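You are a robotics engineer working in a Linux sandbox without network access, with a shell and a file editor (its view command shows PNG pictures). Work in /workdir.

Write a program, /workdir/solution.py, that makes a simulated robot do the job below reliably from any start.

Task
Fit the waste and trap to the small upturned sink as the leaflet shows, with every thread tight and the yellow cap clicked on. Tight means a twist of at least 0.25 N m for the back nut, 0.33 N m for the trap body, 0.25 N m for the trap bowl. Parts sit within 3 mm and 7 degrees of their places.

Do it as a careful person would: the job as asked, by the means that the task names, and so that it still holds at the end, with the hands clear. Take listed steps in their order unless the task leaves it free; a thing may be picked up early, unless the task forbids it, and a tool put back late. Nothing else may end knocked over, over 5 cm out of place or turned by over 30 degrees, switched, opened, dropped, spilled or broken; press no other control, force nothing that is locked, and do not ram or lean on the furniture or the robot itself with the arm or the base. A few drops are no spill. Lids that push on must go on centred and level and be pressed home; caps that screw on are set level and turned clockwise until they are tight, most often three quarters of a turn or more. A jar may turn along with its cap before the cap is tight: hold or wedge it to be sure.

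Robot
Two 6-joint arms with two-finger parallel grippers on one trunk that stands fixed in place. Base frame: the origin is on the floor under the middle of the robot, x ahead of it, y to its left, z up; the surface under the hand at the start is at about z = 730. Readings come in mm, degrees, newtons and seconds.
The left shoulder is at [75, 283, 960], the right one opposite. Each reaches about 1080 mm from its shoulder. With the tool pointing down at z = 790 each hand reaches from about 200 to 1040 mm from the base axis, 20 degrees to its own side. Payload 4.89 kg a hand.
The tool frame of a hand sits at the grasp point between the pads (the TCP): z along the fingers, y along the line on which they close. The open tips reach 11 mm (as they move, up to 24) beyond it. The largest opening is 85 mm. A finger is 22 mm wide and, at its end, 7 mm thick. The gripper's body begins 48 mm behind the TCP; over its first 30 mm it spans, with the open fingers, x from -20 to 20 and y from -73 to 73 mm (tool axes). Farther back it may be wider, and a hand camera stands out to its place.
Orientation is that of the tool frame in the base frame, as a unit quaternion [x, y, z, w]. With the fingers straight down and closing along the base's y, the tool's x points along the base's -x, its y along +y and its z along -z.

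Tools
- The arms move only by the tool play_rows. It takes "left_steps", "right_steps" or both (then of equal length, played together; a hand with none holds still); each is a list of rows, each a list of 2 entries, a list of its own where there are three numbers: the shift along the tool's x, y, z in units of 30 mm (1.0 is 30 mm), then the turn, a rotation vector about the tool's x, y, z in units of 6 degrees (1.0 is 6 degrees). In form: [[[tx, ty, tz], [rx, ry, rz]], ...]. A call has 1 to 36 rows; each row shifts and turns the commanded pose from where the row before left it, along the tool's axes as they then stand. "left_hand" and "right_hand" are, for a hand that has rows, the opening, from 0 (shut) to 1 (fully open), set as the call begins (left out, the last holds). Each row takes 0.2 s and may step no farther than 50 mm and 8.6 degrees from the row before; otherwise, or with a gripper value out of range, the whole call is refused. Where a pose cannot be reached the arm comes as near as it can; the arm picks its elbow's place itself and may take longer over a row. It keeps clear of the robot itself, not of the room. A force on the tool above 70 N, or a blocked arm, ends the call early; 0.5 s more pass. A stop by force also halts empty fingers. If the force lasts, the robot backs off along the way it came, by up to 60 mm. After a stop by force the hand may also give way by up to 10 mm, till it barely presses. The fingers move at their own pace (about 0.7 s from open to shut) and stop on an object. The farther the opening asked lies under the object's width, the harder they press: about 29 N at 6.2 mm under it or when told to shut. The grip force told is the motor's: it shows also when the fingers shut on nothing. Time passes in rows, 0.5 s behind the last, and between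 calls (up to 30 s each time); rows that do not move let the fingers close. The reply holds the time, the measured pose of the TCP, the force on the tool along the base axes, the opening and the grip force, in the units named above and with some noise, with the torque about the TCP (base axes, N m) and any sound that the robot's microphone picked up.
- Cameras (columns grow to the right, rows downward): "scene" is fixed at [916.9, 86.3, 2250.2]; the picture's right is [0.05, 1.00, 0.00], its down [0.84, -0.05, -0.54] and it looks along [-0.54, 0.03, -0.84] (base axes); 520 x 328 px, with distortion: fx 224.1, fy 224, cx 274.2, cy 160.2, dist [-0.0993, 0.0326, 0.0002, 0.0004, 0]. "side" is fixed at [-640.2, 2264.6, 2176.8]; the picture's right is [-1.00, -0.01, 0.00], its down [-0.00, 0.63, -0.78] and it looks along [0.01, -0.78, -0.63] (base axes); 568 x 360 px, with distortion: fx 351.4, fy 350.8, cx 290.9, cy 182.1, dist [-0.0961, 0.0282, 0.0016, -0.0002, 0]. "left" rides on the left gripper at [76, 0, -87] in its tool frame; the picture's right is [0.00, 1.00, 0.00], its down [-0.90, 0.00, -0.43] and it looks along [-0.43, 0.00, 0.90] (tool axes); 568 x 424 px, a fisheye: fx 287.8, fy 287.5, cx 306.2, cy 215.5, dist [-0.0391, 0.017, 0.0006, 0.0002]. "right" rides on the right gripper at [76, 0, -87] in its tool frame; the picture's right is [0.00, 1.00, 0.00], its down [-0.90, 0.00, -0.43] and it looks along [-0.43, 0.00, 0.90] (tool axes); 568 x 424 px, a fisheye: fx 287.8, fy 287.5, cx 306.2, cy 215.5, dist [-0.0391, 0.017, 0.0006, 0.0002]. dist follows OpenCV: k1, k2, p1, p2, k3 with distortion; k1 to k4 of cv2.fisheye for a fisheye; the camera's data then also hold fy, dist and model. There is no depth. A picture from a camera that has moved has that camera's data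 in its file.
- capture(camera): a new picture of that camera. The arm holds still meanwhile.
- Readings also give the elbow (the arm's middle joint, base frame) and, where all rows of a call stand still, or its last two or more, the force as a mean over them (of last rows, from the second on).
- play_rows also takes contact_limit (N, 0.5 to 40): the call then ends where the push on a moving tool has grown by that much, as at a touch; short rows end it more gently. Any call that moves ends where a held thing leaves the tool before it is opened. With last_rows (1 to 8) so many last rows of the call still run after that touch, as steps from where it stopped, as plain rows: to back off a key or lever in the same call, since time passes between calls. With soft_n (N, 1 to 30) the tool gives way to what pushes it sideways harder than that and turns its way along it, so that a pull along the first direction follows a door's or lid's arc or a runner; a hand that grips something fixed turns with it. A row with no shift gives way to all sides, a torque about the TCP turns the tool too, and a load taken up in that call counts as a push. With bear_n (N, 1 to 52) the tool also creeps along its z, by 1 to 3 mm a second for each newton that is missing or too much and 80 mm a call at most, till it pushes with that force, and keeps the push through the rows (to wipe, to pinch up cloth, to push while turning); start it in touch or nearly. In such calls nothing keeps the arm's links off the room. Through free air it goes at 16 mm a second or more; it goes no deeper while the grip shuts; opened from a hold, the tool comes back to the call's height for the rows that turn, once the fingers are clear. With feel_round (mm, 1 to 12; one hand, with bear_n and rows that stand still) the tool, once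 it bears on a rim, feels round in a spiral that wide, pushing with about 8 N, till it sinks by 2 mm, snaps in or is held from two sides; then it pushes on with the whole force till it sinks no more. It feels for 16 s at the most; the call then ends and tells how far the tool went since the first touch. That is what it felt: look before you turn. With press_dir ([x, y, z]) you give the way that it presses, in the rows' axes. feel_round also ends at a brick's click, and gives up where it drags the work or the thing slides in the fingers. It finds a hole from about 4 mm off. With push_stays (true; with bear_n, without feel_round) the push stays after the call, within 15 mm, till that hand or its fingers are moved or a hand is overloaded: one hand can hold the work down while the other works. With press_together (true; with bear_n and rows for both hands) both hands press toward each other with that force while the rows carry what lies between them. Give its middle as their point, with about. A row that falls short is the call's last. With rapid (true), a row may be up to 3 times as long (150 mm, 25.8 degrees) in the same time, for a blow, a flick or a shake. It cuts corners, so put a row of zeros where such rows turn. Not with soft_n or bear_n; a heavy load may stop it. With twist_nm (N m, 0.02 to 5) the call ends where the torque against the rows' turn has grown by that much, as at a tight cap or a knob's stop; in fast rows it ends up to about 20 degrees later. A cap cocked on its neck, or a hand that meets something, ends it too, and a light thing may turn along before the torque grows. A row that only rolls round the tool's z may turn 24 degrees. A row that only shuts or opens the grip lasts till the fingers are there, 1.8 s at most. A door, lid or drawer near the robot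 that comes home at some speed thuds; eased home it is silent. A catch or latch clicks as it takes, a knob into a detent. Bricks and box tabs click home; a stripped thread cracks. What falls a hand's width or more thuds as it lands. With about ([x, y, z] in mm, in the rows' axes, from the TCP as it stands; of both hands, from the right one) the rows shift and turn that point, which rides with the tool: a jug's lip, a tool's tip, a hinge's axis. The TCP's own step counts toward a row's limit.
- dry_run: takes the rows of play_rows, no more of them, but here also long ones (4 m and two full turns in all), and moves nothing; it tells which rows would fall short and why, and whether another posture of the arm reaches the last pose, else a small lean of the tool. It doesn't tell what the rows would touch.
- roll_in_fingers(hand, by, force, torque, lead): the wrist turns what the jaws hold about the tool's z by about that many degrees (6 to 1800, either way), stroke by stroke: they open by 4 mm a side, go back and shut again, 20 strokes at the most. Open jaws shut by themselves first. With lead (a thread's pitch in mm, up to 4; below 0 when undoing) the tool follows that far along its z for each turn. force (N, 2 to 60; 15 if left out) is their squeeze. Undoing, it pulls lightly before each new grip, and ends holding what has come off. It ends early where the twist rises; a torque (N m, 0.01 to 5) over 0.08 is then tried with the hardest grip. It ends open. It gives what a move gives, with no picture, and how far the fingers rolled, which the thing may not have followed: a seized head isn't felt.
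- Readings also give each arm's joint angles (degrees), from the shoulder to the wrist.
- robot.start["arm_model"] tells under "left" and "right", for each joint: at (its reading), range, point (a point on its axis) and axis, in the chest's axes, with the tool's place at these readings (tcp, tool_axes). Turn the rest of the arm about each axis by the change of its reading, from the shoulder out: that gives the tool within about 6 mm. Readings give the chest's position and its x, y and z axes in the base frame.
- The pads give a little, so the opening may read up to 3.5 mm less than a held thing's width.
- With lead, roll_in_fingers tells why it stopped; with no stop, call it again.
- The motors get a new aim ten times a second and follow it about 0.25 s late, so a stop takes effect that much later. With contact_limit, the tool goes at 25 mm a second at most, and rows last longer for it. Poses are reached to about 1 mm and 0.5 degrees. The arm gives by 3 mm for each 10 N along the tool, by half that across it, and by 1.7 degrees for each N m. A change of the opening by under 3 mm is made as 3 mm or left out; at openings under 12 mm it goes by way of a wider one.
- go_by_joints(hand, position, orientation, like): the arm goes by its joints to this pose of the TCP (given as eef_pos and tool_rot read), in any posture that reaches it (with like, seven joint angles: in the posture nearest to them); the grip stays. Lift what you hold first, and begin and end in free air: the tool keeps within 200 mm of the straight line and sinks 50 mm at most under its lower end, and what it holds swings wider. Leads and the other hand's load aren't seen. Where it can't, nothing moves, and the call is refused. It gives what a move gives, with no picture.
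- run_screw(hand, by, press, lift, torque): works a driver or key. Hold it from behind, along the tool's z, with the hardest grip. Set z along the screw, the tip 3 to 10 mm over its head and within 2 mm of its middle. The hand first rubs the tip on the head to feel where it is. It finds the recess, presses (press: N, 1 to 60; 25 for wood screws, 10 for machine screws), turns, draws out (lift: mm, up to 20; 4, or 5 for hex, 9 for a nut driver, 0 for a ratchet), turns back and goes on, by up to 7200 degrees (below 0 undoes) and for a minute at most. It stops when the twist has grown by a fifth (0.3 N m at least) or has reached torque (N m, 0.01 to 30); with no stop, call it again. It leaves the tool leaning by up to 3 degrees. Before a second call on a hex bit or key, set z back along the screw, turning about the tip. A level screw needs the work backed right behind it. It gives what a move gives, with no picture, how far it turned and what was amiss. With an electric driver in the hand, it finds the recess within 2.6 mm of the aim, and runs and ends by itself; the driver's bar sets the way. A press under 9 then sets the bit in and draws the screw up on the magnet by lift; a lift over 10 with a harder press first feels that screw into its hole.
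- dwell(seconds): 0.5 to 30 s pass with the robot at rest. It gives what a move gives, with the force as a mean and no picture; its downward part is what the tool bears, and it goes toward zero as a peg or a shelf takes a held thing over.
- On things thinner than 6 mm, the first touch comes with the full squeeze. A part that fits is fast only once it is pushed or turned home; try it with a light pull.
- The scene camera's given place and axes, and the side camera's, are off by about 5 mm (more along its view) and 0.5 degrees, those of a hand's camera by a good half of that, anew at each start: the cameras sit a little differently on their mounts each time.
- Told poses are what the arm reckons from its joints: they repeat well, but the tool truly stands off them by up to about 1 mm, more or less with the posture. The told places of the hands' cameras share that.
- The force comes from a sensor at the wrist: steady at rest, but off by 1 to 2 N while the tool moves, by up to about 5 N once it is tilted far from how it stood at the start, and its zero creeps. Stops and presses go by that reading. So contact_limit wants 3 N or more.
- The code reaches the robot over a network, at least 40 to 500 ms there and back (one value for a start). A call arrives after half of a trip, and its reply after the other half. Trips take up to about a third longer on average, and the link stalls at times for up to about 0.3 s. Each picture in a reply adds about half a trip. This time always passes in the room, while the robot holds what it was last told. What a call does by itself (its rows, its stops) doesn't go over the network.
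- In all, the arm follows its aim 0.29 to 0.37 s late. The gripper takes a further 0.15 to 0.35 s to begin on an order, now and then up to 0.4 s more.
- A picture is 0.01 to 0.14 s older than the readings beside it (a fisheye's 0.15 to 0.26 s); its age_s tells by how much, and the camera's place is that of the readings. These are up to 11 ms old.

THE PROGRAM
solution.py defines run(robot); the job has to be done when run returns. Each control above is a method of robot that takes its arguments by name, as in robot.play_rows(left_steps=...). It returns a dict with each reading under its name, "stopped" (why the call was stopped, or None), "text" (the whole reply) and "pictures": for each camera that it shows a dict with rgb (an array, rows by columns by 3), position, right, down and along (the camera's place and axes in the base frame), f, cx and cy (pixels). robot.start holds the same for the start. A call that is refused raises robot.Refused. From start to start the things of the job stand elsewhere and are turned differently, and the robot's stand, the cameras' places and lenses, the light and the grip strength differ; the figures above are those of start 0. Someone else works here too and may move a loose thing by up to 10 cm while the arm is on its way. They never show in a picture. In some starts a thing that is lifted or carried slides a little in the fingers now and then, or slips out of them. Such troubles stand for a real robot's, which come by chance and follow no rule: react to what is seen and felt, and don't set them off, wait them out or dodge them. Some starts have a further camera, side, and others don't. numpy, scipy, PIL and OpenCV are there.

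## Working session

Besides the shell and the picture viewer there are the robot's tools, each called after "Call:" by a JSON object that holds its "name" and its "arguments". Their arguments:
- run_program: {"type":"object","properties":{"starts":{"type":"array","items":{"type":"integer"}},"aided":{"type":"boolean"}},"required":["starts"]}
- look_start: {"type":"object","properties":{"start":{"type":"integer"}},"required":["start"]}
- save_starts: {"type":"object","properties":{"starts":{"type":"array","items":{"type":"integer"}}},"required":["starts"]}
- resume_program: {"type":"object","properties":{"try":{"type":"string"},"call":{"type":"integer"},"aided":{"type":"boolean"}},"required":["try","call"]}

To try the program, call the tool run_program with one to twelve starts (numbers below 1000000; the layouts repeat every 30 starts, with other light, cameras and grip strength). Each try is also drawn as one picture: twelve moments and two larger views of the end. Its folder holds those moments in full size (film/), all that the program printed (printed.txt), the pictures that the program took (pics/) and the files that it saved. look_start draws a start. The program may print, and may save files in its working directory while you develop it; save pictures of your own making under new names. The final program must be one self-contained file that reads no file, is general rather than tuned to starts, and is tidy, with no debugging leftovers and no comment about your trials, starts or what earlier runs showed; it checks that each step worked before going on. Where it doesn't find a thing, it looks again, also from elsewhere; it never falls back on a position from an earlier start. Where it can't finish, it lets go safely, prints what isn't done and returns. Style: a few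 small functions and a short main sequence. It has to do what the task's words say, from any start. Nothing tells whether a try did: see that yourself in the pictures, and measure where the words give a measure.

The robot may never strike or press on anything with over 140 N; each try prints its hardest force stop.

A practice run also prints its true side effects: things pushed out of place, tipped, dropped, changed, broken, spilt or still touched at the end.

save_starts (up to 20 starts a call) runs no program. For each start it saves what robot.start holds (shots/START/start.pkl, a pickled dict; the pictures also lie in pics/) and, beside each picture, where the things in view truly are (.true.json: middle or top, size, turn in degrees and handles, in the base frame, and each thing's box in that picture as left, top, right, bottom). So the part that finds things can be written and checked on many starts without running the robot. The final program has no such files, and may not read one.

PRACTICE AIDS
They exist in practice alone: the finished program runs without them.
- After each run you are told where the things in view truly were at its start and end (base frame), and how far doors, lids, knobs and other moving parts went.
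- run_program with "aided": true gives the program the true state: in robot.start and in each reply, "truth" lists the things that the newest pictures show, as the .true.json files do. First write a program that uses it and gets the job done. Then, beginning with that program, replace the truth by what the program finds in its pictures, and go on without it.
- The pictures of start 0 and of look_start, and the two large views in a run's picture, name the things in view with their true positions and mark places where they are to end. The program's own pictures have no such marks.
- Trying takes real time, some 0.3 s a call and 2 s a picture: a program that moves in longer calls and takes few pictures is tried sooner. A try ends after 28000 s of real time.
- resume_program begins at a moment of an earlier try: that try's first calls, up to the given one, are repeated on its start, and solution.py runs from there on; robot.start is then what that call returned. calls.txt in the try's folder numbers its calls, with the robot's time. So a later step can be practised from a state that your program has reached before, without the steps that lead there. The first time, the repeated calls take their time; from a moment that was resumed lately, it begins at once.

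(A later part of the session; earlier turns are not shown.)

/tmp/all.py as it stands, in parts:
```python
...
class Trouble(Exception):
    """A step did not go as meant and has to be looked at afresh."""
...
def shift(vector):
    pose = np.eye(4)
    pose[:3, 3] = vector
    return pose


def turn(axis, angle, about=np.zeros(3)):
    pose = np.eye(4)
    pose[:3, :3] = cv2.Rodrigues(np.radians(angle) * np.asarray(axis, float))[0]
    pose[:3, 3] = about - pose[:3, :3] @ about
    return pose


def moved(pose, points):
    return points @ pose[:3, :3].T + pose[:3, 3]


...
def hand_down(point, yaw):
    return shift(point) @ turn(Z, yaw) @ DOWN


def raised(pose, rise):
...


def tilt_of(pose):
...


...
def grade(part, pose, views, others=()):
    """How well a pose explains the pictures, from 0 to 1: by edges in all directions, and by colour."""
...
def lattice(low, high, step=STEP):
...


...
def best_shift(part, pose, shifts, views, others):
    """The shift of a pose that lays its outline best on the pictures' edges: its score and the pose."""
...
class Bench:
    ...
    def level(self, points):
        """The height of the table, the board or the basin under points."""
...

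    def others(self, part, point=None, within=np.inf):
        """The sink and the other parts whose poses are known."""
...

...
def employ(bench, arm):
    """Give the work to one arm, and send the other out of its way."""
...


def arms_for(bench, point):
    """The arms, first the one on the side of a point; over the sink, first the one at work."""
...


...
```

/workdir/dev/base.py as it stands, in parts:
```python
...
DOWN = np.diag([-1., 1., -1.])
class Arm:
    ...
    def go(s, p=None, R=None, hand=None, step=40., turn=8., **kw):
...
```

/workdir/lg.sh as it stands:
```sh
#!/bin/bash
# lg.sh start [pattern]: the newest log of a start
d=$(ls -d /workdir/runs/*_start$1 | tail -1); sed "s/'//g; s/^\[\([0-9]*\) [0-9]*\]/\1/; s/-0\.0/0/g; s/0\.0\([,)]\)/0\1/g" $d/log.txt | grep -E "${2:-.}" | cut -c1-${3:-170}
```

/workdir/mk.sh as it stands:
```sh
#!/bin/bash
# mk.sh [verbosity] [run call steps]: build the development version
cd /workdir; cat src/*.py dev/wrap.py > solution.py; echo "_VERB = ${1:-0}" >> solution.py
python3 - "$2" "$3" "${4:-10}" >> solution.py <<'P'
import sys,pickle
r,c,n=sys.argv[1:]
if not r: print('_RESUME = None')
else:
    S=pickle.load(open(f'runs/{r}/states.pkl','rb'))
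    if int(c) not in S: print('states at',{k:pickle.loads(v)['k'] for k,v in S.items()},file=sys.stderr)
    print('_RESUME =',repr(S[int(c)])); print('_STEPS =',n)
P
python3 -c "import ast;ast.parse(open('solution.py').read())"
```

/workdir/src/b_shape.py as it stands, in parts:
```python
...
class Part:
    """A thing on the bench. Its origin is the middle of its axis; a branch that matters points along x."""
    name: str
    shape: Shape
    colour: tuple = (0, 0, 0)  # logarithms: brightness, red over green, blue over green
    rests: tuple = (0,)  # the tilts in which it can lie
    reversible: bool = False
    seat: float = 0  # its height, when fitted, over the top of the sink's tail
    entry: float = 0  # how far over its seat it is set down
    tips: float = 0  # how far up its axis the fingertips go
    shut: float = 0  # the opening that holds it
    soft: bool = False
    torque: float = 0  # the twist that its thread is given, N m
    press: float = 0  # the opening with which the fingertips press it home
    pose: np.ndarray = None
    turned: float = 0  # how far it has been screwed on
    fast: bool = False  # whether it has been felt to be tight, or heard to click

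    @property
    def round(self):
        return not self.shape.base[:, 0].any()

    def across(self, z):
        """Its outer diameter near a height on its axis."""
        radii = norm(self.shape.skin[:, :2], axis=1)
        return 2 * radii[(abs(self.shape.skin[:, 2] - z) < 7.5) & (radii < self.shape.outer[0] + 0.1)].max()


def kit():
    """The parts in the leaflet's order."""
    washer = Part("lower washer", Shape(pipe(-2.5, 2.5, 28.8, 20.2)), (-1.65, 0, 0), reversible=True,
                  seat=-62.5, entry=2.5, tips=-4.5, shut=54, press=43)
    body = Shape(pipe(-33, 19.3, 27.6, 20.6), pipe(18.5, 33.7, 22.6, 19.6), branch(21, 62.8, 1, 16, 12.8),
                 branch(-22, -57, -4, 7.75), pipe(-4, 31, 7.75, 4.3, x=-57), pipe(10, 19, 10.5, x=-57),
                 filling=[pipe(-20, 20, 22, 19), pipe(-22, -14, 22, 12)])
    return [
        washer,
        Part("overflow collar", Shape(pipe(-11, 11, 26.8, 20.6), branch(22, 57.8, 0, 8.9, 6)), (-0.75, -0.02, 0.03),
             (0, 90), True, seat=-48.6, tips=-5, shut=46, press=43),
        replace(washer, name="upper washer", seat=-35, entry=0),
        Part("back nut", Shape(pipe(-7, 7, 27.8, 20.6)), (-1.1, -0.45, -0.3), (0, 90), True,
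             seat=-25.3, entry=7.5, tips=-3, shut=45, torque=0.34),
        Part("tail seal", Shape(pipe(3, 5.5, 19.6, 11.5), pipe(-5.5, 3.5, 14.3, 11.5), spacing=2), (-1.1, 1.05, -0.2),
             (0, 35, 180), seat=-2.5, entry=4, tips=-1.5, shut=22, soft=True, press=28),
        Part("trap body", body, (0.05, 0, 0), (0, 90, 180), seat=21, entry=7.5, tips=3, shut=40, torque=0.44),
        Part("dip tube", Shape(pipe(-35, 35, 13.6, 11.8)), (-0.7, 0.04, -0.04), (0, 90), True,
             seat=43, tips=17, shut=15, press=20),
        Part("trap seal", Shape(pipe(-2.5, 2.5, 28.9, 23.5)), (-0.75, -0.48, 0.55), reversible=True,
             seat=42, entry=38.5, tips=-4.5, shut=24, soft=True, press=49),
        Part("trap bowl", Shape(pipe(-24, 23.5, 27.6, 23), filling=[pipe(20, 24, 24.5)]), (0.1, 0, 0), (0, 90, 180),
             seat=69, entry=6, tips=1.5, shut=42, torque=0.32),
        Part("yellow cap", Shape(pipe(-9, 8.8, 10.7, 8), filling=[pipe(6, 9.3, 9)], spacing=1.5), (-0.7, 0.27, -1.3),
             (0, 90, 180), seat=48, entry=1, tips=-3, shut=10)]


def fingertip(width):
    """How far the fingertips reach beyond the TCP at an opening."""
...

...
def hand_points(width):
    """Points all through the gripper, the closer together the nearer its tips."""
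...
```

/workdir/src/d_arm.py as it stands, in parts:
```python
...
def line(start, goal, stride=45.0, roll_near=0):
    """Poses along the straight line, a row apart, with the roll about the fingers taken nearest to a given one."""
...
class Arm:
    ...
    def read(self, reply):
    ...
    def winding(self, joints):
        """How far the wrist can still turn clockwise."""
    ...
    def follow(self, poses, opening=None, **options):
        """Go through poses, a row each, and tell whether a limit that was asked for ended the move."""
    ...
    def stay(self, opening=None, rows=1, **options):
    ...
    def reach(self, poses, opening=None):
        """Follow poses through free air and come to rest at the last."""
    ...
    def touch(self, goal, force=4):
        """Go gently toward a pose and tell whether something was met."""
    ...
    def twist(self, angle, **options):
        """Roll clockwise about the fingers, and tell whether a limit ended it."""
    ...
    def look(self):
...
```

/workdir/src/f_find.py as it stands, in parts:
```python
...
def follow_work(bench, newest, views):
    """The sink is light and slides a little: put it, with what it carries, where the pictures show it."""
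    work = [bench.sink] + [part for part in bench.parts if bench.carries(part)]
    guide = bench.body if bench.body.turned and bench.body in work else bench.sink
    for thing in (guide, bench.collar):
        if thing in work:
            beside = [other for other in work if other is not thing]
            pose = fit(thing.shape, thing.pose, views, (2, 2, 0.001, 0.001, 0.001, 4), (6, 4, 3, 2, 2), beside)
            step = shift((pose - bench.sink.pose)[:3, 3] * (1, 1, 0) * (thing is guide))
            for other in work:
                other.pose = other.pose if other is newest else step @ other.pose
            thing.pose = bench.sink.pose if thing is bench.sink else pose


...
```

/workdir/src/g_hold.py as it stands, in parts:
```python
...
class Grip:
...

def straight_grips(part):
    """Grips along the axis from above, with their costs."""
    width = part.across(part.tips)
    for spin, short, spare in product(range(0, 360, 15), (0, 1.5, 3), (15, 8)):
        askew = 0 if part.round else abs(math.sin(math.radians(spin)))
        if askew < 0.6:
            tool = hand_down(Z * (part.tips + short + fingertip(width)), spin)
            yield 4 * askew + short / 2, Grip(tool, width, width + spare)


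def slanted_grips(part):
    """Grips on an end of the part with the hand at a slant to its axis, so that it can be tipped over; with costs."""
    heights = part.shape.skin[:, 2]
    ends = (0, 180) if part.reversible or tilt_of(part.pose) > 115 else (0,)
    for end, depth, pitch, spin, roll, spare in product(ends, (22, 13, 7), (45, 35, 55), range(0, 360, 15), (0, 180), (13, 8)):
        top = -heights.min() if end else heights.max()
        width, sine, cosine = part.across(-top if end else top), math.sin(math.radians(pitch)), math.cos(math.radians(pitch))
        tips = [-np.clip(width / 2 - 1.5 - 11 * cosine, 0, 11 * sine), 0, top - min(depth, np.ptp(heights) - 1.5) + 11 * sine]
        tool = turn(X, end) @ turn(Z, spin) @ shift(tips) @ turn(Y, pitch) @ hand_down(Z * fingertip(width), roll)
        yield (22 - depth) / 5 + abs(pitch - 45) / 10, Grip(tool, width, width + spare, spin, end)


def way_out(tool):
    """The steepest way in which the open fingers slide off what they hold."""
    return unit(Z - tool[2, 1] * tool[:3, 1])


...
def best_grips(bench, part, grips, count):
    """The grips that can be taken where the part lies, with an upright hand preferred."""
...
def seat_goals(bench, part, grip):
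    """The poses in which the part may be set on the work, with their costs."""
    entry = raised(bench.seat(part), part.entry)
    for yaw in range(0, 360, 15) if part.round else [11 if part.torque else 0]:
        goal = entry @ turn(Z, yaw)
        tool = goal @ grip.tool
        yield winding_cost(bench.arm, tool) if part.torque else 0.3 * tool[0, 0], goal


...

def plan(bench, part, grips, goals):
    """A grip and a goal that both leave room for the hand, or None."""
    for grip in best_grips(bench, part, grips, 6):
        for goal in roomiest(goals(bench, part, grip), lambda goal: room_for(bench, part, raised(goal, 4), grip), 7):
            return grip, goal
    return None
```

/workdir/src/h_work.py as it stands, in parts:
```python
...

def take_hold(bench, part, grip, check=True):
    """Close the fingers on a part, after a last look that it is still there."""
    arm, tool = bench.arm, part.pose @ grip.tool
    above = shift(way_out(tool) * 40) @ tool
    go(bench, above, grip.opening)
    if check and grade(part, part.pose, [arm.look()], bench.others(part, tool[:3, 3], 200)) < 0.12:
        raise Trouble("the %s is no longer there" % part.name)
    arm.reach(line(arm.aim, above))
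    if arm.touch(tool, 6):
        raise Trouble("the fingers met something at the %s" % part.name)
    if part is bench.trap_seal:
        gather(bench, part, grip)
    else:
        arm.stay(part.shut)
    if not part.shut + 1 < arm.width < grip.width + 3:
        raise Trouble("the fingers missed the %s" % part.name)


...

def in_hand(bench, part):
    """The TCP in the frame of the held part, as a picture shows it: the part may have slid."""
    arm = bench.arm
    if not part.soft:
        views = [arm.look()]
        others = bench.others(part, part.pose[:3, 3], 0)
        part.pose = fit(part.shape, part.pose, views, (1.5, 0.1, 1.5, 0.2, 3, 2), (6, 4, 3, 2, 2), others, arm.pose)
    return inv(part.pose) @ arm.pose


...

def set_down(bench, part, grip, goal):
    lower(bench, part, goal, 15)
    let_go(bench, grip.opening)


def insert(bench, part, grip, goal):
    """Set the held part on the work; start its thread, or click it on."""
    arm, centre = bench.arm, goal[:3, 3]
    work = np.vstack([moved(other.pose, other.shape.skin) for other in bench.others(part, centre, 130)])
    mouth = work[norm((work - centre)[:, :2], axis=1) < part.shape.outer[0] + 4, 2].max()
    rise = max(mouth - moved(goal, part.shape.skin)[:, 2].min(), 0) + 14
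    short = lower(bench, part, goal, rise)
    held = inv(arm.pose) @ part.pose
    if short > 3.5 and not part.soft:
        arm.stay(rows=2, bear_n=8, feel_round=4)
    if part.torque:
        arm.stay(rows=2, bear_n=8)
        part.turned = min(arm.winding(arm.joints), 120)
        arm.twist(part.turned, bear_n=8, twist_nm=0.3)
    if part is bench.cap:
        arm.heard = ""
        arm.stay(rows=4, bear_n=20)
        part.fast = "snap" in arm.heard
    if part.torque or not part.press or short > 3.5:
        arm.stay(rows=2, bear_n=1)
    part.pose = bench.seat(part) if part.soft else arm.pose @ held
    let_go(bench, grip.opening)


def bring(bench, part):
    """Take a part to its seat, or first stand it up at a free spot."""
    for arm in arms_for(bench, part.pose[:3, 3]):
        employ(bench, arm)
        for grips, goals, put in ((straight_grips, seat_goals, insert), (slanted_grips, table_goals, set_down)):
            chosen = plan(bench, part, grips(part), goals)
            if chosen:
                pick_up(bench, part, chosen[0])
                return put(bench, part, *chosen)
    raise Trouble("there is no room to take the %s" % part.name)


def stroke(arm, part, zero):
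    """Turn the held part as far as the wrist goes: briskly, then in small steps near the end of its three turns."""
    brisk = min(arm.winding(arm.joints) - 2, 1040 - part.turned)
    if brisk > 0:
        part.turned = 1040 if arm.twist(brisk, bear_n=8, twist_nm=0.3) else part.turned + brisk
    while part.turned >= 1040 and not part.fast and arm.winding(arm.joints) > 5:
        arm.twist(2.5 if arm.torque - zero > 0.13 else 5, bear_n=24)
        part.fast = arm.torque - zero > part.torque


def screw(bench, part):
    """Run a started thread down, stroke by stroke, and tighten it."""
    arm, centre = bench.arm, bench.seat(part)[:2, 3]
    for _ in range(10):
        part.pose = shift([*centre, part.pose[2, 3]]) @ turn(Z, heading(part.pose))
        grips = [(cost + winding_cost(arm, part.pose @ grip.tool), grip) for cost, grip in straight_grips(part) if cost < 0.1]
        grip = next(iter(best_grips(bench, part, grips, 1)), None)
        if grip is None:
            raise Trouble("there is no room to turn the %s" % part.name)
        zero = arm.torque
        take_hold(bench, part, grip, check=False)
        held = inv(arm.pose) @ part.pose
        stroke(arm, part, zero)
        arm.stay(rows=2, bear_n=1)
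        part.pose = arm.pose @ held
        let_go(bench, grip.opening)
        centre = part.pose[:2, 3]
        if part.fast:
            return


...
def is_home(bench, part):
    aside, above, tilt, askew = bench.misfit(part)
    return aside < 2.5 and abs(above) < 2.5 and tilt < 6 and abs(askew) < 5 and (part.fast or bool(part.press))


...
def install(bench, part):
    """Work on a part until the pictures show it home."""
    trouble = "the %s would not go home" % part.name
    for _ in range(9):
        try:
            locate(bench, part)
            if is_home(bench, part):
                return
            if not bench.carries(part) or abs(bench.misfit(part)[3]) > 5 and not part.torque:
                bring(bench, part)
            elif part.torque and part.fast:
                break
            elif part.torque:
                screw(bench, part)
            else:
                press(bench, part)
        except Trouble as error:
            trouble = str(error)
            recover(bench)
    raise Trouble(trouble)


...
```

```bash
cd /workdir && python3 - <<'E'
import re
def sub(f, a, b):
    s = open(f).read(); assert s.count(a) == 1, (f, a, s.count(a)); open(f, 'w').write(s.replace(a, b))
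B='src/b_shape.py'; G='src/g_hold.py'; H='src/h_work.py'; F='src/f_find.py'
sub(B, 'shut=45, torque=0.34', 'shut=45, torque=0.42'); sub(B, 'shut=40, torque=0.44', 'shut=40, torque=0.5'); sub(B, 'shut=42, torque=0.32', 'shut=42, torque=0.42')
sub(B, "    torque: float = 0 ", "    lead: float = 0  # how far it is set down short of its turn, since a thread will take it round\n    torque: float = 0 ")
sub(B, "seat=-48.6, tips=-5, shut=46, press=43", "seat=-48.6, tips=-5, shut=46, lead=2, press=43")
sub(B, "shut=40, torque=0.5", "shut=40, lead=14, torque=0.5")
sub(B, "seat=42, entry=38.5, tips=-4.5, shut=24", "seat=42, entry=38.5, shut=24")
sub(G, "[11 if part.torque else 0]", "[part.lead]")
sub(G, '''def way_out(tool):''', '''def ring_grips(bench, part):
    """Upright grips across the level diameter of a limp ring, as deep as the surface under it allows; with costs."""
    (x, y, z), width = part.pose[:3, 3], part.across(0)
    floor = bench.level(part.pose[:3, 3])
    for yaw, tips, spare in product(range(0, 360, 15), np.arange(floor + 1.2, max(z - 1, floor + 2), 3), (15, 8)):
        tool = hand_down((x, y, tips + fingertip(width)), yaw)
        yield 30 * abs(tool[:3, 1] @ part.pose[:3, 2]) + 1.5 * (tips - floor), Grip(inv(part.pose) @ tool, width, width + spare)


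def way_out(tool):''')
sub(G, '''def straight_grips(part):''', '''def straight_grips(bench, part):''')
sub(G, '''def slanted_grips(part):''', '''def slanted_grips(bench, part):''')
sub(G, '''def plan(bench, part, grips, goals):
    """A grip and a goal that both leave room for the hand, or None."""
    for grip in best_grips(bench, part, grips, 6):''', '''def near_goals(bench, part, grip):
    """Poses at level spots close by that a low, straight move reaches; with costs."""
    centre, hand = part.pose[:3, 3], moved(part.pose @ grip.tool, hand_points(round(grip.width)))
    rim = 42 * np.array([turn(Z, yaw)[:3, 0] for yaw in range(0, 360, 30)])
    for distance, way in product((70, 90, 120), rim / 42):
        spot = centre + distance * way
        swept = np.vstack([np.r_[hand, centre + rim] + 20 * Z + share * distance * way for share in (0.4, 0.7, 1)])
        spot[2] = bench.level(spot)
        if np.all(bench.level(spot + rim) == spot[2]) and min(bench.gap(swept, part), bench.gap(spot + rim + 3 * Z, part)) > 2:
            yield distance / 30, raised(shift(distance * way) @ part.pose, spot[2] - bench.level(centre))


def plan(bench, part, grips, goals):
    """A grip and a goal that both leave room for the hand, or None."""
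    for grip in best_grips(bench, part, grips(bench, part), 6):''')
s = open(H).read()
a, b = s.index('def take_hold'), s.index('def in_hand')
s = s[:a] + '''def approach(bench, part, grip, check=True):
    """Bring the open fingers round a part, after a last look that it is still there."""
    arm, tool = bench.arm, part.pose @ grip.tool
    above = shift(way_out(tool) * 40) @ tool
    go(bench, above, grip.opening)
    if check and grade(part, part.pose, [arm.look()], bench.others(part, tool[:3, 3], 200)) < 0.12:
        raise Trouble("the %s is no longer there" % part.name)
    arm.reach(line(arm.aim, above))
    if arm.touch(tool, 6):
        raise Trouble("the fingers met something at the %s" % part.name)


def take_hold(bench, part, grip, check=True):
    arm = bench.arm
    approach(bench, part, grip, check)
    if part is bench.trap_seal:
        gather(arm, part, grip)
    else:
        arm.stay(part.shut)
    if not part.shut + 1 < arm.width < grip.width + 3:
        raise Trouble("the fingers missed the %s" % part.name)


def gather(arm, part, grip):
    """Squeeze a limp ring flat, which alone makes it hold. The fingertips skim the surface that it lies on."""
    arm.stay(grip.width + 4)
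    arm.touch(raised(arm.aim, -4), 3)
    tips = arm.aim @ shift(Z * (fingertip(arm.width) - 0.4))
    for width in np.linspace(grip.width + 4, part.shut, 6)[1:]:
        arm.follow([tips @ shift(-Z * fingertip(width))], width)
    part.pose = tips @ shift(-2 * Z) @ DOWN
    grip.tool = inv(part.pose) @ arm.aim


def let_go(bench, opening):
    arm = bench.arm
    arm.load = None
    arm.stay(opening)
    arm.reach(line(arm.aim, shift(way_out(arm.aim) * 40) @ arm.aim, 20))


def pick_up(bench, part, grip):
    arm = bench.arm
    take_hold(bench, part, grip)
    arm.load, part.turned, part.fast = part, 0, False
    arm.reach(line(arm.aim, shift(way_out(arm.aim) * 25) @ arm.aim, 10))
    part.pose = arm.pose @ inv(grip.tool)


def lay_flat(bench, part, grip, goal):
    """Take a limp ring off its stand: lightly, lest it bind, and in one move, since it creeps out of such a grip."""
    arm, tool = bench.arm, goal @ grip.tool
    approach(bench, part, grip)
    arm.stay(grip.width - 2.5)
    lifted = raised(arm.aim, 18)
    over = raised(tool, (lifted - tool)[2, 3])
    arm.follow(line(arm.aim, lifted, 9.5) + line(lifted, over) + [raised(tool, 2)])
    part.pose = shift([*goal[:2, 3], bench.level(goal[:3, 3]) + 2.5])
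    let_go(bench, grip.opening)


''' + s[b:]
open(H, 'w').write(s)
sub(H, '''def set_down(bench, part, grip, goal):
''', '''def set_down(bench, part, grip, goal):
    pick_up(bench, part, grip)
''')
sub(H, '''    """Set the held part on the work; start its thread, or click it on."""
    arm, centre = bench.arm, goal[:3, 3]
''', '''    """Set a part on the work; start its thread, or click it on."""
    arm, centre = bench.arm, goal[:3, 3]
    pick_up(bench, part, grip)
''')
sub(H, '''    if short > 3.5 and not part.soft:
        arm.stay(rows=2, bear_n=8, feel_round=4)
    if part.torque:
        arm.stay(rows=2, bear_n=8)
''', '''    for means in ({}, {"feel_round": 4}):
        if (arm.pose @ held - goal)[2, 3] > 3.5 and not part.soft:
            arm.stay(rows=2, bear_n=8, **means)
    if part.torque:
        arm.stay(rows=2, bear_n=8)
''')
s = open(H).read()
a, b = s.index('def bring'), s.index('def screw')
s = s[:a] + '''def bring(bench, part):
    """Take a part to its seat, or first set it down so that it can be taken there."""
    ways = [(straight_grips, seat_goals, insert), (slanted_grips, table_goals, set_down)]
    if part is bench.trap_seal:
        lies_flat = tilt_of(part.pose) < 5 and part.pose[2, 3] < bench.level(part.pose[:3, 3]) + 5
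        ways = [(ring_grips, seat_goals, insert)] * int(lies_flat) + [(ring_grips, near_goals, lay_flat)]
    for arm in arms_for(bench, part.pose[:3, 3]):
        employ(bench, arm)
        for grips, goals, move in ways:
            chosen = plan(bench, part, grips, goals)
            if chosen:
                return move(bench, part, *chosen)
    raise Trouble("there is no room to take the %s" % part.name)


def stroke(arm, part, zero):
    """Turn the held part as far as the wrist goes: briskly, then in small steps near the end of its three turns."""
    brisk = min(arm.winding(arm.joints) - 2, 1040 - part.turned)
    if brisk > 0:
        part.turned = 1040 if arm.twist(brisk, bear_n=8, twist_nm=0.3) else part.turned + brisk
    strained = 0
    while part.turned >= 1040 and not part.fast and arm.winding(arm.joints) > 5:
        arm.twist(2.5 if arm.torque - zero > 0.13 else 5, bear_n=24 + 4 * strained)
        strained += arm.torque - zero > 0.3
        part.fast = arm.torque - zero > part.torque or strained > 6


''' + s[b:]
s = s.replace("for cost, grip in straight_grips(part) if", "for cost, grip in straight_grips(bench, part) if").replace("for _ in range(9):", "for _ in range(12):").replace("abs(askew) < 5", "abs(askew) < 6")
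open(H, 'w').write(s)
sub(F, '''            pose = fit(thing.shape, thing.pose, views, (2, 2, 0.001, 0.001, 0.001, 4), (6, 4, 3, 2, 2), beside)
''', '''            near = best_shift(thing, thing.pose, lattice([-12] * 2, [12] * 2, 2).reshape(-1, 3), views, beside)[1]
            fits = [fit(thing.shape, start, views, (2, 2, 0.001, 0.001, 0.001, 4), (6, 4, 3, 2, 2), beside)
                    for start in [thing.pose, near][:1 + (thing is guide)]]
            pose = max(fits, key=lambda pose: grade(thing, pose, views, beside))
''')
E
./mk.sh 2 034_start11 353 3
```

```text
(no output)
```

Call:
{"name": "resume_program", "arguments": {"try": "runs/034_start11", "call": 353, "aided": true}}

```text
start 11: the program ran to its end; ended at 1207 s after 196 calls; force stops 0; side effects: none; picture: runs/039_start11/film.png
truly, at the start (base frame, mm): rubber washer middle [320.0, 70.0, 751.0], turned -90.0 degrees; overflow collar middle [431.0, 70.0, 751.0], turned 0.0 degrees; rubber washer middle [320.0, 155.0, 751.0], turned -90.0 degrees; tail seal middle [567.0, 50.0, 745.0], turned 115.0 degrees; dip tube middle [552.0, -394.0, 775.0], turned 59.0 degrees; trap seal middle [520.0, -300.0, 751.0], turned -90.0 degrees; back nut middle [447.0, 163.0, 747.0], turned 38.0 degrees; trap body middle [320.0, -340.0, 773.0], turned -90.0 degrees; trap bowl middle [428.0, -466.0, 754.0], turned 8.0 degrees; blanking cap middle [393.0, -368.0, 749.0], turned -65.0 degrees; small upturned sink middle [420.0, -115.0, 811.0], turned -90.0 degrees; wooden parts board middle [420.0, -115.0, 742.0], turned -90.0 degrees; waste leaflet middle [714.0, -139.0, 863.0], turned -87.0 degrees
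truly, at the end (base frame, mm): rubber washer middle [421.0, -115.0, 820.0], turned -75.0 degrees; overflow collar middle [420.0, -131.0, 834.0], turned -90.0 degrees; rubber washer middle [420.0, -115.0, 847.0], turned -64.0 degrees; dip tube middle [420.0, -115.0, 925.0], turned 59.0 degrees; trap seal middle [420.0, -114.0, 924.0], turned 134.0 degrees; back nut middle [420.0, -115.0, 857.0], turned 152.0 degrees; trap body middle [420.0, -112.0, 903.0], turned -93.0 degrees; trap bowl middle [420.0, -115.0, 951.0], turned -178.0 degrees; blanking cap middle [424.0, -57.0, 930.0], turned 36.0 degrees
```

```bash
cd /workdir && ./lg.sh 11 . 140 | sed -E 's/ q7 [-0-9.]*//; s/stopped in row [0-9]* \([a-z]* hand\)//; s/  +/ /g' | head -90
```

```text
360 examine trap seal v3 0.54 (99.6,-185.3,-130.5) t0 err(-0.4,-0.1,0.2) tt0 
360 plan near_goals open 73 room 2.9 tilt 0 yaw 30 -> (30,-185,-130) tilt 0 yaw 30 room 8.6
363 {} 2 (99.5,-185.3,-82.0) F (-1.0,0.2,0.3) Tz 0.0 w 73.3 
364 {contact_limit: 6} 9 (99.9,-185.1,-122.4) F (-0.7,-0.6,0.3) Tz 0.02 w 73.3 
365 {} 1 (99.9,-185.2,-122.2) F (-0.3,-0.5,1.2) Tz 0.0 w 57.7 
367 {} 1 (29.5,-185.6,-120.9) F (-0.8,-0.1,0.2) Tz 0.0 w 73.3 
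374 examine trap seal v7 0.58 (30,-186.4,-139.5) t0 err(0,-0.2,0.2) tt0 
374 plan seat_goals open 73 room 3.7 tilt 0 yaw -0 -> (-1,0,81) tilt 0 yaw -0 room 8.6
377 {} 2 (30.4,-186.1,-82.0) F (-0.4,-0.7,0.4) Tz 0.0 w 73.3 
378 {contact_limit: 6} 9 (30.7,-186.7,-122.2) F (-0.8,0.1,-0.1) Tz 01 w 73.3 
379 {} 1 (30.8,-186.5,-123.1) F (-0.6,-0.2,0.4) Tz 0.0 w 62.4 
380 {contact_limit: 3} 1 (30.8,-186.5,-123.2) F (-0.4,0.5,1.3) Tz 0.0 w 62.4 : the force 
381 {} 1 (30.6,-186.4,-121.2) F (-0.9,-0.3,0.2) Tz 01 w 54.3 
382 {} 1 (30.6,-186.6,-119.7) F (-1.1,-0.2,-0.1) Tz 01 w 48.1 
383 {} 1 (30.5,-186.5,-118.6) F (-1.4,0.1,2.0) Tz 0.01 w 39.5 
384 {} 1 (30.7,-187.0,-115.0) F (-2.8,-1.1,7.9) Tz 0.01 w 32.8 
385 {} 1 (30.5,-186.8,-117.2) F (-1.2,0,0.1) Tz 0.0 w 22.4 : the held 
385 !! TROUBLE in take_hold the fingers missed the trap seal
386 {} 1 (30.7,-186.9,-117.2) F (-0.9,-0.2,0.4) Tz 0.0 w 34.3 
393 examine trap seal v11 0.10 NONE 
399 survey trap seal v12 0.44 (102.2,-133.1,-133.4) t10 err(0.2,0.1,1.3) tt171
405 examine trap seal v17 0.58 (101.9,-132.9,-133.2) t9 err(-0.1,0.3,1.5) tt171 
411 examine trap seal v20 0.58 (101.9,-132.9,-133.3) t9 err(-0.1,0.3,1.4) tt171 
411 plan near_goals open 73 room 3.7 tilt 0 yaw -90 -> (-2,-193,-133) tilt 0 yaw -90 room 8.6
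414 {} 2 (101.9,-132.7,-82.6) F (-0.6,-0.5,0.4) Tz 01 w 73.3 
415 {contact_limit: 6} 8 (101.9,-132.6,-122.4) F (-1.5,0.4,0.5) Tz 0.01 w 73.3 
416 {} 1 (101.9,-132.6,-122.1) F (-1.6,0.3,1.2) Tz 0.03 w 55.6 
418 {} 1 (-1.4,-192.6,-117.5) F (-0.5,-0.1,0.1) Tz 0.0 w 73.3 
425 examine trap seal v24 0.59 (-0.5,-193.0,-137.9) t0 err(-0.5,0.2,1.8) tt180 
425 plan seat_goals open 73 room 3.7 tilt 0 yaw 15 -> (-1,0,81) tilt 0 yaw -0 room 8.6
428 {} 2 (-0.2,-192.9,-82.2) F (-0.3,-0.2,0.3) Tz 0.01 w 73.3 
429 {contact_limit: 6} 9 (-0.9,-192.9,-123.4) F (-0.7,0.1,0.6) Tz 02 w 73.3 
430 {} 1 (-0.8,-193.0,-123.4) F (-0.7,-0.4,0.6) Tz 02 w 62.4 
431 {contact_limit: 3} 1 (-0.7,-193.0,-123.6) F (-1.2,0.1,0.9) Tz 01 w 62.4 : the force 
432 {} 1 (-0.7,-193.0,-121.1) F (-0.9,-0.4,0.7) Tz 03 w 54.9 
433 {} 1 (-0.6,-193.1,-119.9) F (-1.2,-0.4,0.2) Tz 03 w 47.3 
434 {} 1 (-0.8,-193.0,-118.9) F (-1.0,-0.1,0.2) Tz 02 w 39.3 
435 {} 1 (-0.9,-193.1,-117.3) F (-1.9,0.5,1.5) Tz 02 w 30.7 
436 {} 1 (-1.0,-193.1,-117.0) F (-0.6,0.4,0.1) Tz 02 w 27.6 
437 picked w 27.6 (-0.5,-193.0,-114.2) t0 err(-0.5,1.2,0.5) tt180
438 in hand v25 w 27.6 slid (0,0,0) (0,0,0) (-0.9,-0.1,95.7) t0 err(0.1,1.1,0.4) tt180
439 {} 2 (-1.2,-0.6,116.0) F (-1.0,-0.6,-0.1) Tz 0.01 w 27.6 
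440 {contact_limit: 4} 4 (-0.6,0.6,102.3) F (-0.6,-0.6,1.0) Tz 01 w 27.6 : the force 
440 lowered short 0.4 (-0.6,0.6,80.9) t0 err(0.4,0.8,0.6) tt180
441 {} 1 (-0.6,0.5,102.3) F (-0.5,-0.8,0.5) Tz 0.0 w 72.8 
448 work moved (0,-0.1) err (0,1.2) sinkyaw -89 collar -92.3 true -89
448 examine trap seal v28 0.50 (-0.9,-0.4,42.8) t4 err(0.1,-0.2,0.5) tt180 mis(0.3,0.8,3.9,0)
448 == DONE trap seal
454 examine trap bowl v31 0.52 (7.7,-350.1,-128.0) t0 err(-0.3,1.1,-0.3) tt0 
454 plan seat_goals open 70 room 8.4 tilt 0 yaw 0 -> (-1,-0,75) tilt 0 yaw 180 room 8.4
457 {} 2 (8.1,-350.1,-67.7) F (-0.9,-0.3,0.3) Tz 0.0 w 69.9 
458 {contact_limit: 6} 8 (7.2,-350.6,-107.1) F (-0.4,-0.6,0.6) Tz 0.0 w 69.9 
459 {} 1 (7.3,-350.6,-106.8) F (0.2,-0.6,0.9) Tz 0.0 w 55.9 
460 picked w 55.9 (7.3,-350.4,-102.9) t0 err(-0.7,1.8,-0.2) tt0
462 in hand v33 w 55.9 slid (0.7,0,0.4) (0,0.9,0) (-0.3,0.4,115.1) t1 err(0.7,1.6,-0.2) tt0
463 {} 2 (-1.4,-0.1,137.7) F (-0.8,-0.8,0.3) Tz 02 w 55.9 
464 {contact_limit: 4} 9 (-1.2,-0.1,95.5) F (-0.2,0.1,0.3) Tz 01 w 55.9 : the force 
464 lowered short -0.5 (-0.8,-0.3,74.5) t0 err(0.2,0.9,-0.8) tt0
465 {bear_n: 8} 2 (-1.2,0,95.5) F (-1.9,-1.1,8.2) Tz 02 w 55.9 
466 {bear_n: 8, twist_nm: 0.3} 7 (-1.1,-0.2,94.8) F (-2.5,-1.1,7.2) Tz 0.06 w 55.9 
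467 {bear_n: 1} 2 (-1.1,-0.2,94.8) F (-1.6,-0.1,0.7) Tz 0.05 w 55.9 
468 {} 1 (-1.3,-0.2,94.7) F (-0.2,0,0.6) Tz 01 w 70.7 
475 work moved (0.1,-0.2) err (0.1,0.9) sinkyaw -89 collar -92.7 true -89
475 examine trap bowl v36 0.64 (-1.1,-0.8,73.7) t1 err(-0.1,0.4,-0.6) tt0 mis(0.6,4.6,0.5,0)
478 {} 2 (-0.8,-0.3,133.6) F (-1.2,-0.7,0.5) Tz 0.0 w 70.5 
479 {contact_limit: 6} 8 (0,-0.2,94.6) F (-0.7,-0.2,0) Tz 0.01 w 70.5 
480 {} 1 (0,-0.2,95.0) F (-0.8,0,1.3) Tz 0.01 w 55.6 
481 {bear_n: 8, twist_nm: 0.3} 18 (1.0,1.3,93.1) F (3.5,3.9,7.2) Tz 0.04 w 55.6 
482 {bear_n: 1} 2 (0.3,0.8,92.9) F (2.6,2.8,2.8) Tz 0.0 w 55.6 
483 {} 1 (0.4,0.9,92.9) F (-0.4,-0.1,0.3) Tz 01 w 70.5 
487 {} 2 (0,0.2,131.7) F (-0.8,-0.1,0.4) Tz 01 w 70.5 
488 {contact_limit: 6} 8 (-0.5,0.1,92.7) F (-0.8,-0.2,0.4) Tz 0.0 w 70.5 
489 {} 1 (-0.5,0,92.8) F (-0.6,-0.4,1.1) Tz 0.03 w 55.9 
490 {bear_n: 8, twist_nm: 0.3} 19 (-0.3,0.2,90.9) F (-2.1,-2.1,7.8) Tz 0.05 w 55.9 
491 {bear_n: 1} 2 (-0.3,0.2,90.9) F (-1.0,-1.3,0.9) Tz 03 w 55.9 
492 {} 1 (-0.3,0.2,90.9) F (-1.1,-0.4,0.4) Tz 0.01 w 70.7 
496 {} 2 (0.2,0.9,130.4) F (-0.7,0.1,0.5) Tz 01 w 70.7 
497 {contact_limit: 6} 9 (-0.1,0.7,89.6) F (-0.3,-0.6,0.5) Tz 0.01 w 70.7 
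498 {} 1 (0,0.2,90) F (-0.1,-2.4,1.4) Tz 0.03 w 55.6 
499 {bear_n: 8, twist_nm: 0.3} 15 (-0.3,1.9,88.3) F (-2.7,2.0,7.9) Tz 0.03 w 55.6 
500 {bear_n: 24} 1 (-0.2,1.9,88.2) F (-4.9,0.6,17.9) Tz 0.04 w 55.6 
501 {bear_n: 24} 1 (-0.1,1.9,87.9) F (-6.4,-0.1,22.4) Tz 0.04 w 55.6 
502 {bear_n: 24} 1 (-0.2,1.7,87.6) F (-6.2,0.2,22.7) Tz 0.04 w 55.6 
503 {bear_n: 24} 1 (-0.1,1.5,87.1) F (-6.5,0,22.4) Tz 0.03 w 55.6 
504 {bear_n: 24} 1 (0,1.7,86.5) F (-6.2,-0.1,23.8) Tz 0.03 w 55.6 
505 {bear_n: 24} 1 (0,1.7,86.3) F (-2.8,-1.1,21.5) Tz 0.05 w 55.6 
506 {bear_n: 24} 1 (0.1,1.7,86.1) F (-3.7,-0.6,21.9) Tz 0.04 w 55.6 
507 {bear_n: 24} 1 (0.2,1.6,85.3) F (-4.1,-1.0,21.5) Tz 0.14 w 55.6 
508 {bear_n: 24} 1 (0.3,1.7,84.3) F (-4.8,-1.5,21.6) Tz 03 w 55.1 
509 {bear_n: 24} 1 (0.5,1.8,83.4) F (-4.3,-1.1,22.4) Tz 0.25 w 55.6 
```

```bash
cd /workdir && ./lg.sh 11 . 140 | sed -E 's/ q7 [-0-9.]*//; s/stopped in row [0-9]* \([a-z]* hand\)//; s/  +/ /g' | tail -n +91 | head -40
python3 - <<'E'
H='/workdir/src/h_work.py'
s=open(H).read()
a,b=s.index('def gather'),s.index('def let_go')
s=s[:a]+'''def gather(arm, part, grip):
    """Squeeze a limp ring flat, which alone makes it hold. The fingertips slide on the surface that it lies on."""
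    for width in np.linspace(grip.width + 2, part.shut, 5):
        arm.stay(width, rows=3, bear_n=2.5)
    part.pose = shift([*arm.pose[:2, 3], part.pose[2, 3]])
    grip.tool = inv(part.pose) @ arm.pose


'''+s[b:]
open(H,'w').write(s)
E
sed -i 's/s\/-0\\.0\/0\/g; s\/0\\.0\\(\[,)\]\\)\/0\\1\/g/s\/-0\\.0\\([,)]\\)\/0\\1\/g; s\/\\([(,]\\)0\\.0\\([,)]\\)\/\\10\\2\/g; s\/ q7 [-0-9.]*\/\/; s\/stopped in row [0-9]* ([a-z]* hand)\/\/; s\/  *\/ \/g/' lg.sh; cat lg.sh | tail -1
```

```text
510 {bear_n: 24} 1 (0.6,1.8,83.4) F (-3.8,-1.1,21.6) Tz 0.36 w 55.6 
511 {bear_n: 28} 1 (0.6,1.7,82.9) F (-5.1,-1.9,25.8) Tz 0.42 w 55.6 
512 {bear_n: 1} 2 (0.7,1.7,82.9) F (0.3,2.5,2.9) Tz 0.25 w 55.6 
513 {} 1 (0.4,0.7,81.8) F (-0.7,-0.1,0.1) Tz 01 w 69.9 
514 screwed True total 1092 [0.05, 0.04, 0.14, 03, 0.25, 0.36, 0.42] Tz 0.42 (0.5,1.9,62.6) t0 err(0.5,2.1,-6.7) tt0
520 work moved (1.0,0.7) err (0.1,0.7) sinkyaw -89 collar -93.3 true -90
520 examine trap bowl v39 0.65 (0,0.1,68.5) t0 err(0,0.3,-0.8) tt0 mis(0.4,-0.5,0.2,0)
520 == DONE trap bowl
526 examine yellow cap v42 0.63 (-27.1,-252.9,-131.8) t3 err(-0.1,0.3,0.9) tt0 
526 plan seat_goals open 36 room 8.3 tilt 3 yaw -45 -> (3,57,49) tilt 0 yaw 57 room 2.7
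529 {} 2 (-26.9,-252.5,-71.2) F (-0.8,-0.3,0.2) Tz 0.0 w 36.9 
530 {contact_limit: 6} 9 (-27.4,-252.3,-110.6) F (-1.6,0,0) Tz 0.01 w 36.9 
531 {} 1 (-27.4,-252.3,-110.5) F (-0.9,-0.2,0.2) Tz 0.0 w 22.1 
532 picked w 22.1 (-26.4,-252.4,-106.4) t3 err(0.6,0.8,1.3) tt0
534 in hand v44 w 22.1 slid (1.2,0,0.9) (0,2.7,0) (0.7,55.8,75.7) t2 err(-0.3,1.0,0.4) tt3
535 {} 2 (2.8,56.8,96.0) F (-1.4,-0.6,-0.3) Tz 02 w 22.1 
536 {contact_limit: 4} 6 (3.6,57.5,81.3) F (-1.5,0.7,0.6) Tz 01 w 22.1 : the force 
536 lowered short 10.9 (3.5,57.3,59.9) t0 err(-0.5,0.5,0.6) tt0
537 {bear_n: 8} 2 (3.3,58.0,77.4) F (-2.5,0.7,0.9) Tz 0.0 w 22.1 
538 {bear_n: 8, feel_round: 4} 2 (4.0,59.0,70.9) F (-3.7,-3.0,7.5) Tz 01 w 22.1 
539 {bear_n: 20} 4 (3.6,58.9,69.6) F (-5.8,-5.8,19.4) Tz 0.0 w 22.1 [heard: snap]
540 {bear_n: 1} 2 (3.7,58.9,69.7) F (-2.1,-0.8,2.5) Tz 0.04 w 22.1 
541 {} 1 (3.5,58.8,68.9) F (-1.0,-0.6,0.2) Tz 0.01 w 36.9 
548 work moved (0.5,-0.2) err (0.5,0.4) sinkyaw -90 collar -93.4 true -90
548 examine yellow cap v47 0.60 (3.7,57.6,48.8) t2 err(-0.3,-0.2,0.5) tt0 mis(0.5,0.7,2.3,0)
548 == DONE yellow cap
549 END robot time 1206.8
d=$(ls -d /workdir/runs/*_start$1 | tail -1); sed "s/'//g; s/^\[\([0-9]*\) [0-9]*\]/\1/; s/-0\.0\([,)]\)/0\1/g; s/\([(,]\)0\.0\([,)]\)/\10\2/g; s/ q7 [-0-9.]*//; s/stopped in row [0-9]* ([a-z]* hand)//; s/  */ /g" $d/log.txt | grep -E "${2:-.}" | cut -c1-${3:-170}
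```

```bash
cd /workdir && python3 - <<'E'
H='/workdir/src/h_work.py'
s=open(H).read()
a='''        arm.twist(2.5 if arm.torque - zero > 0.13 else 5, bear_n=24 + 4 * strained)
'''
b='''        resisted = arm.torque - zero > 0.12
        arm.twist(2.5 if resisted else 5, bear_n=24 + 2 * strained if resisted else 8)
'''
assert a in s
open(H,'w').write(s.replace(a,b))
E
./mk.sh 0; df -h /workdir | tail -1; nproc
```

```text
/dev/vda        252G  3.4G   78G   5% /
2
```

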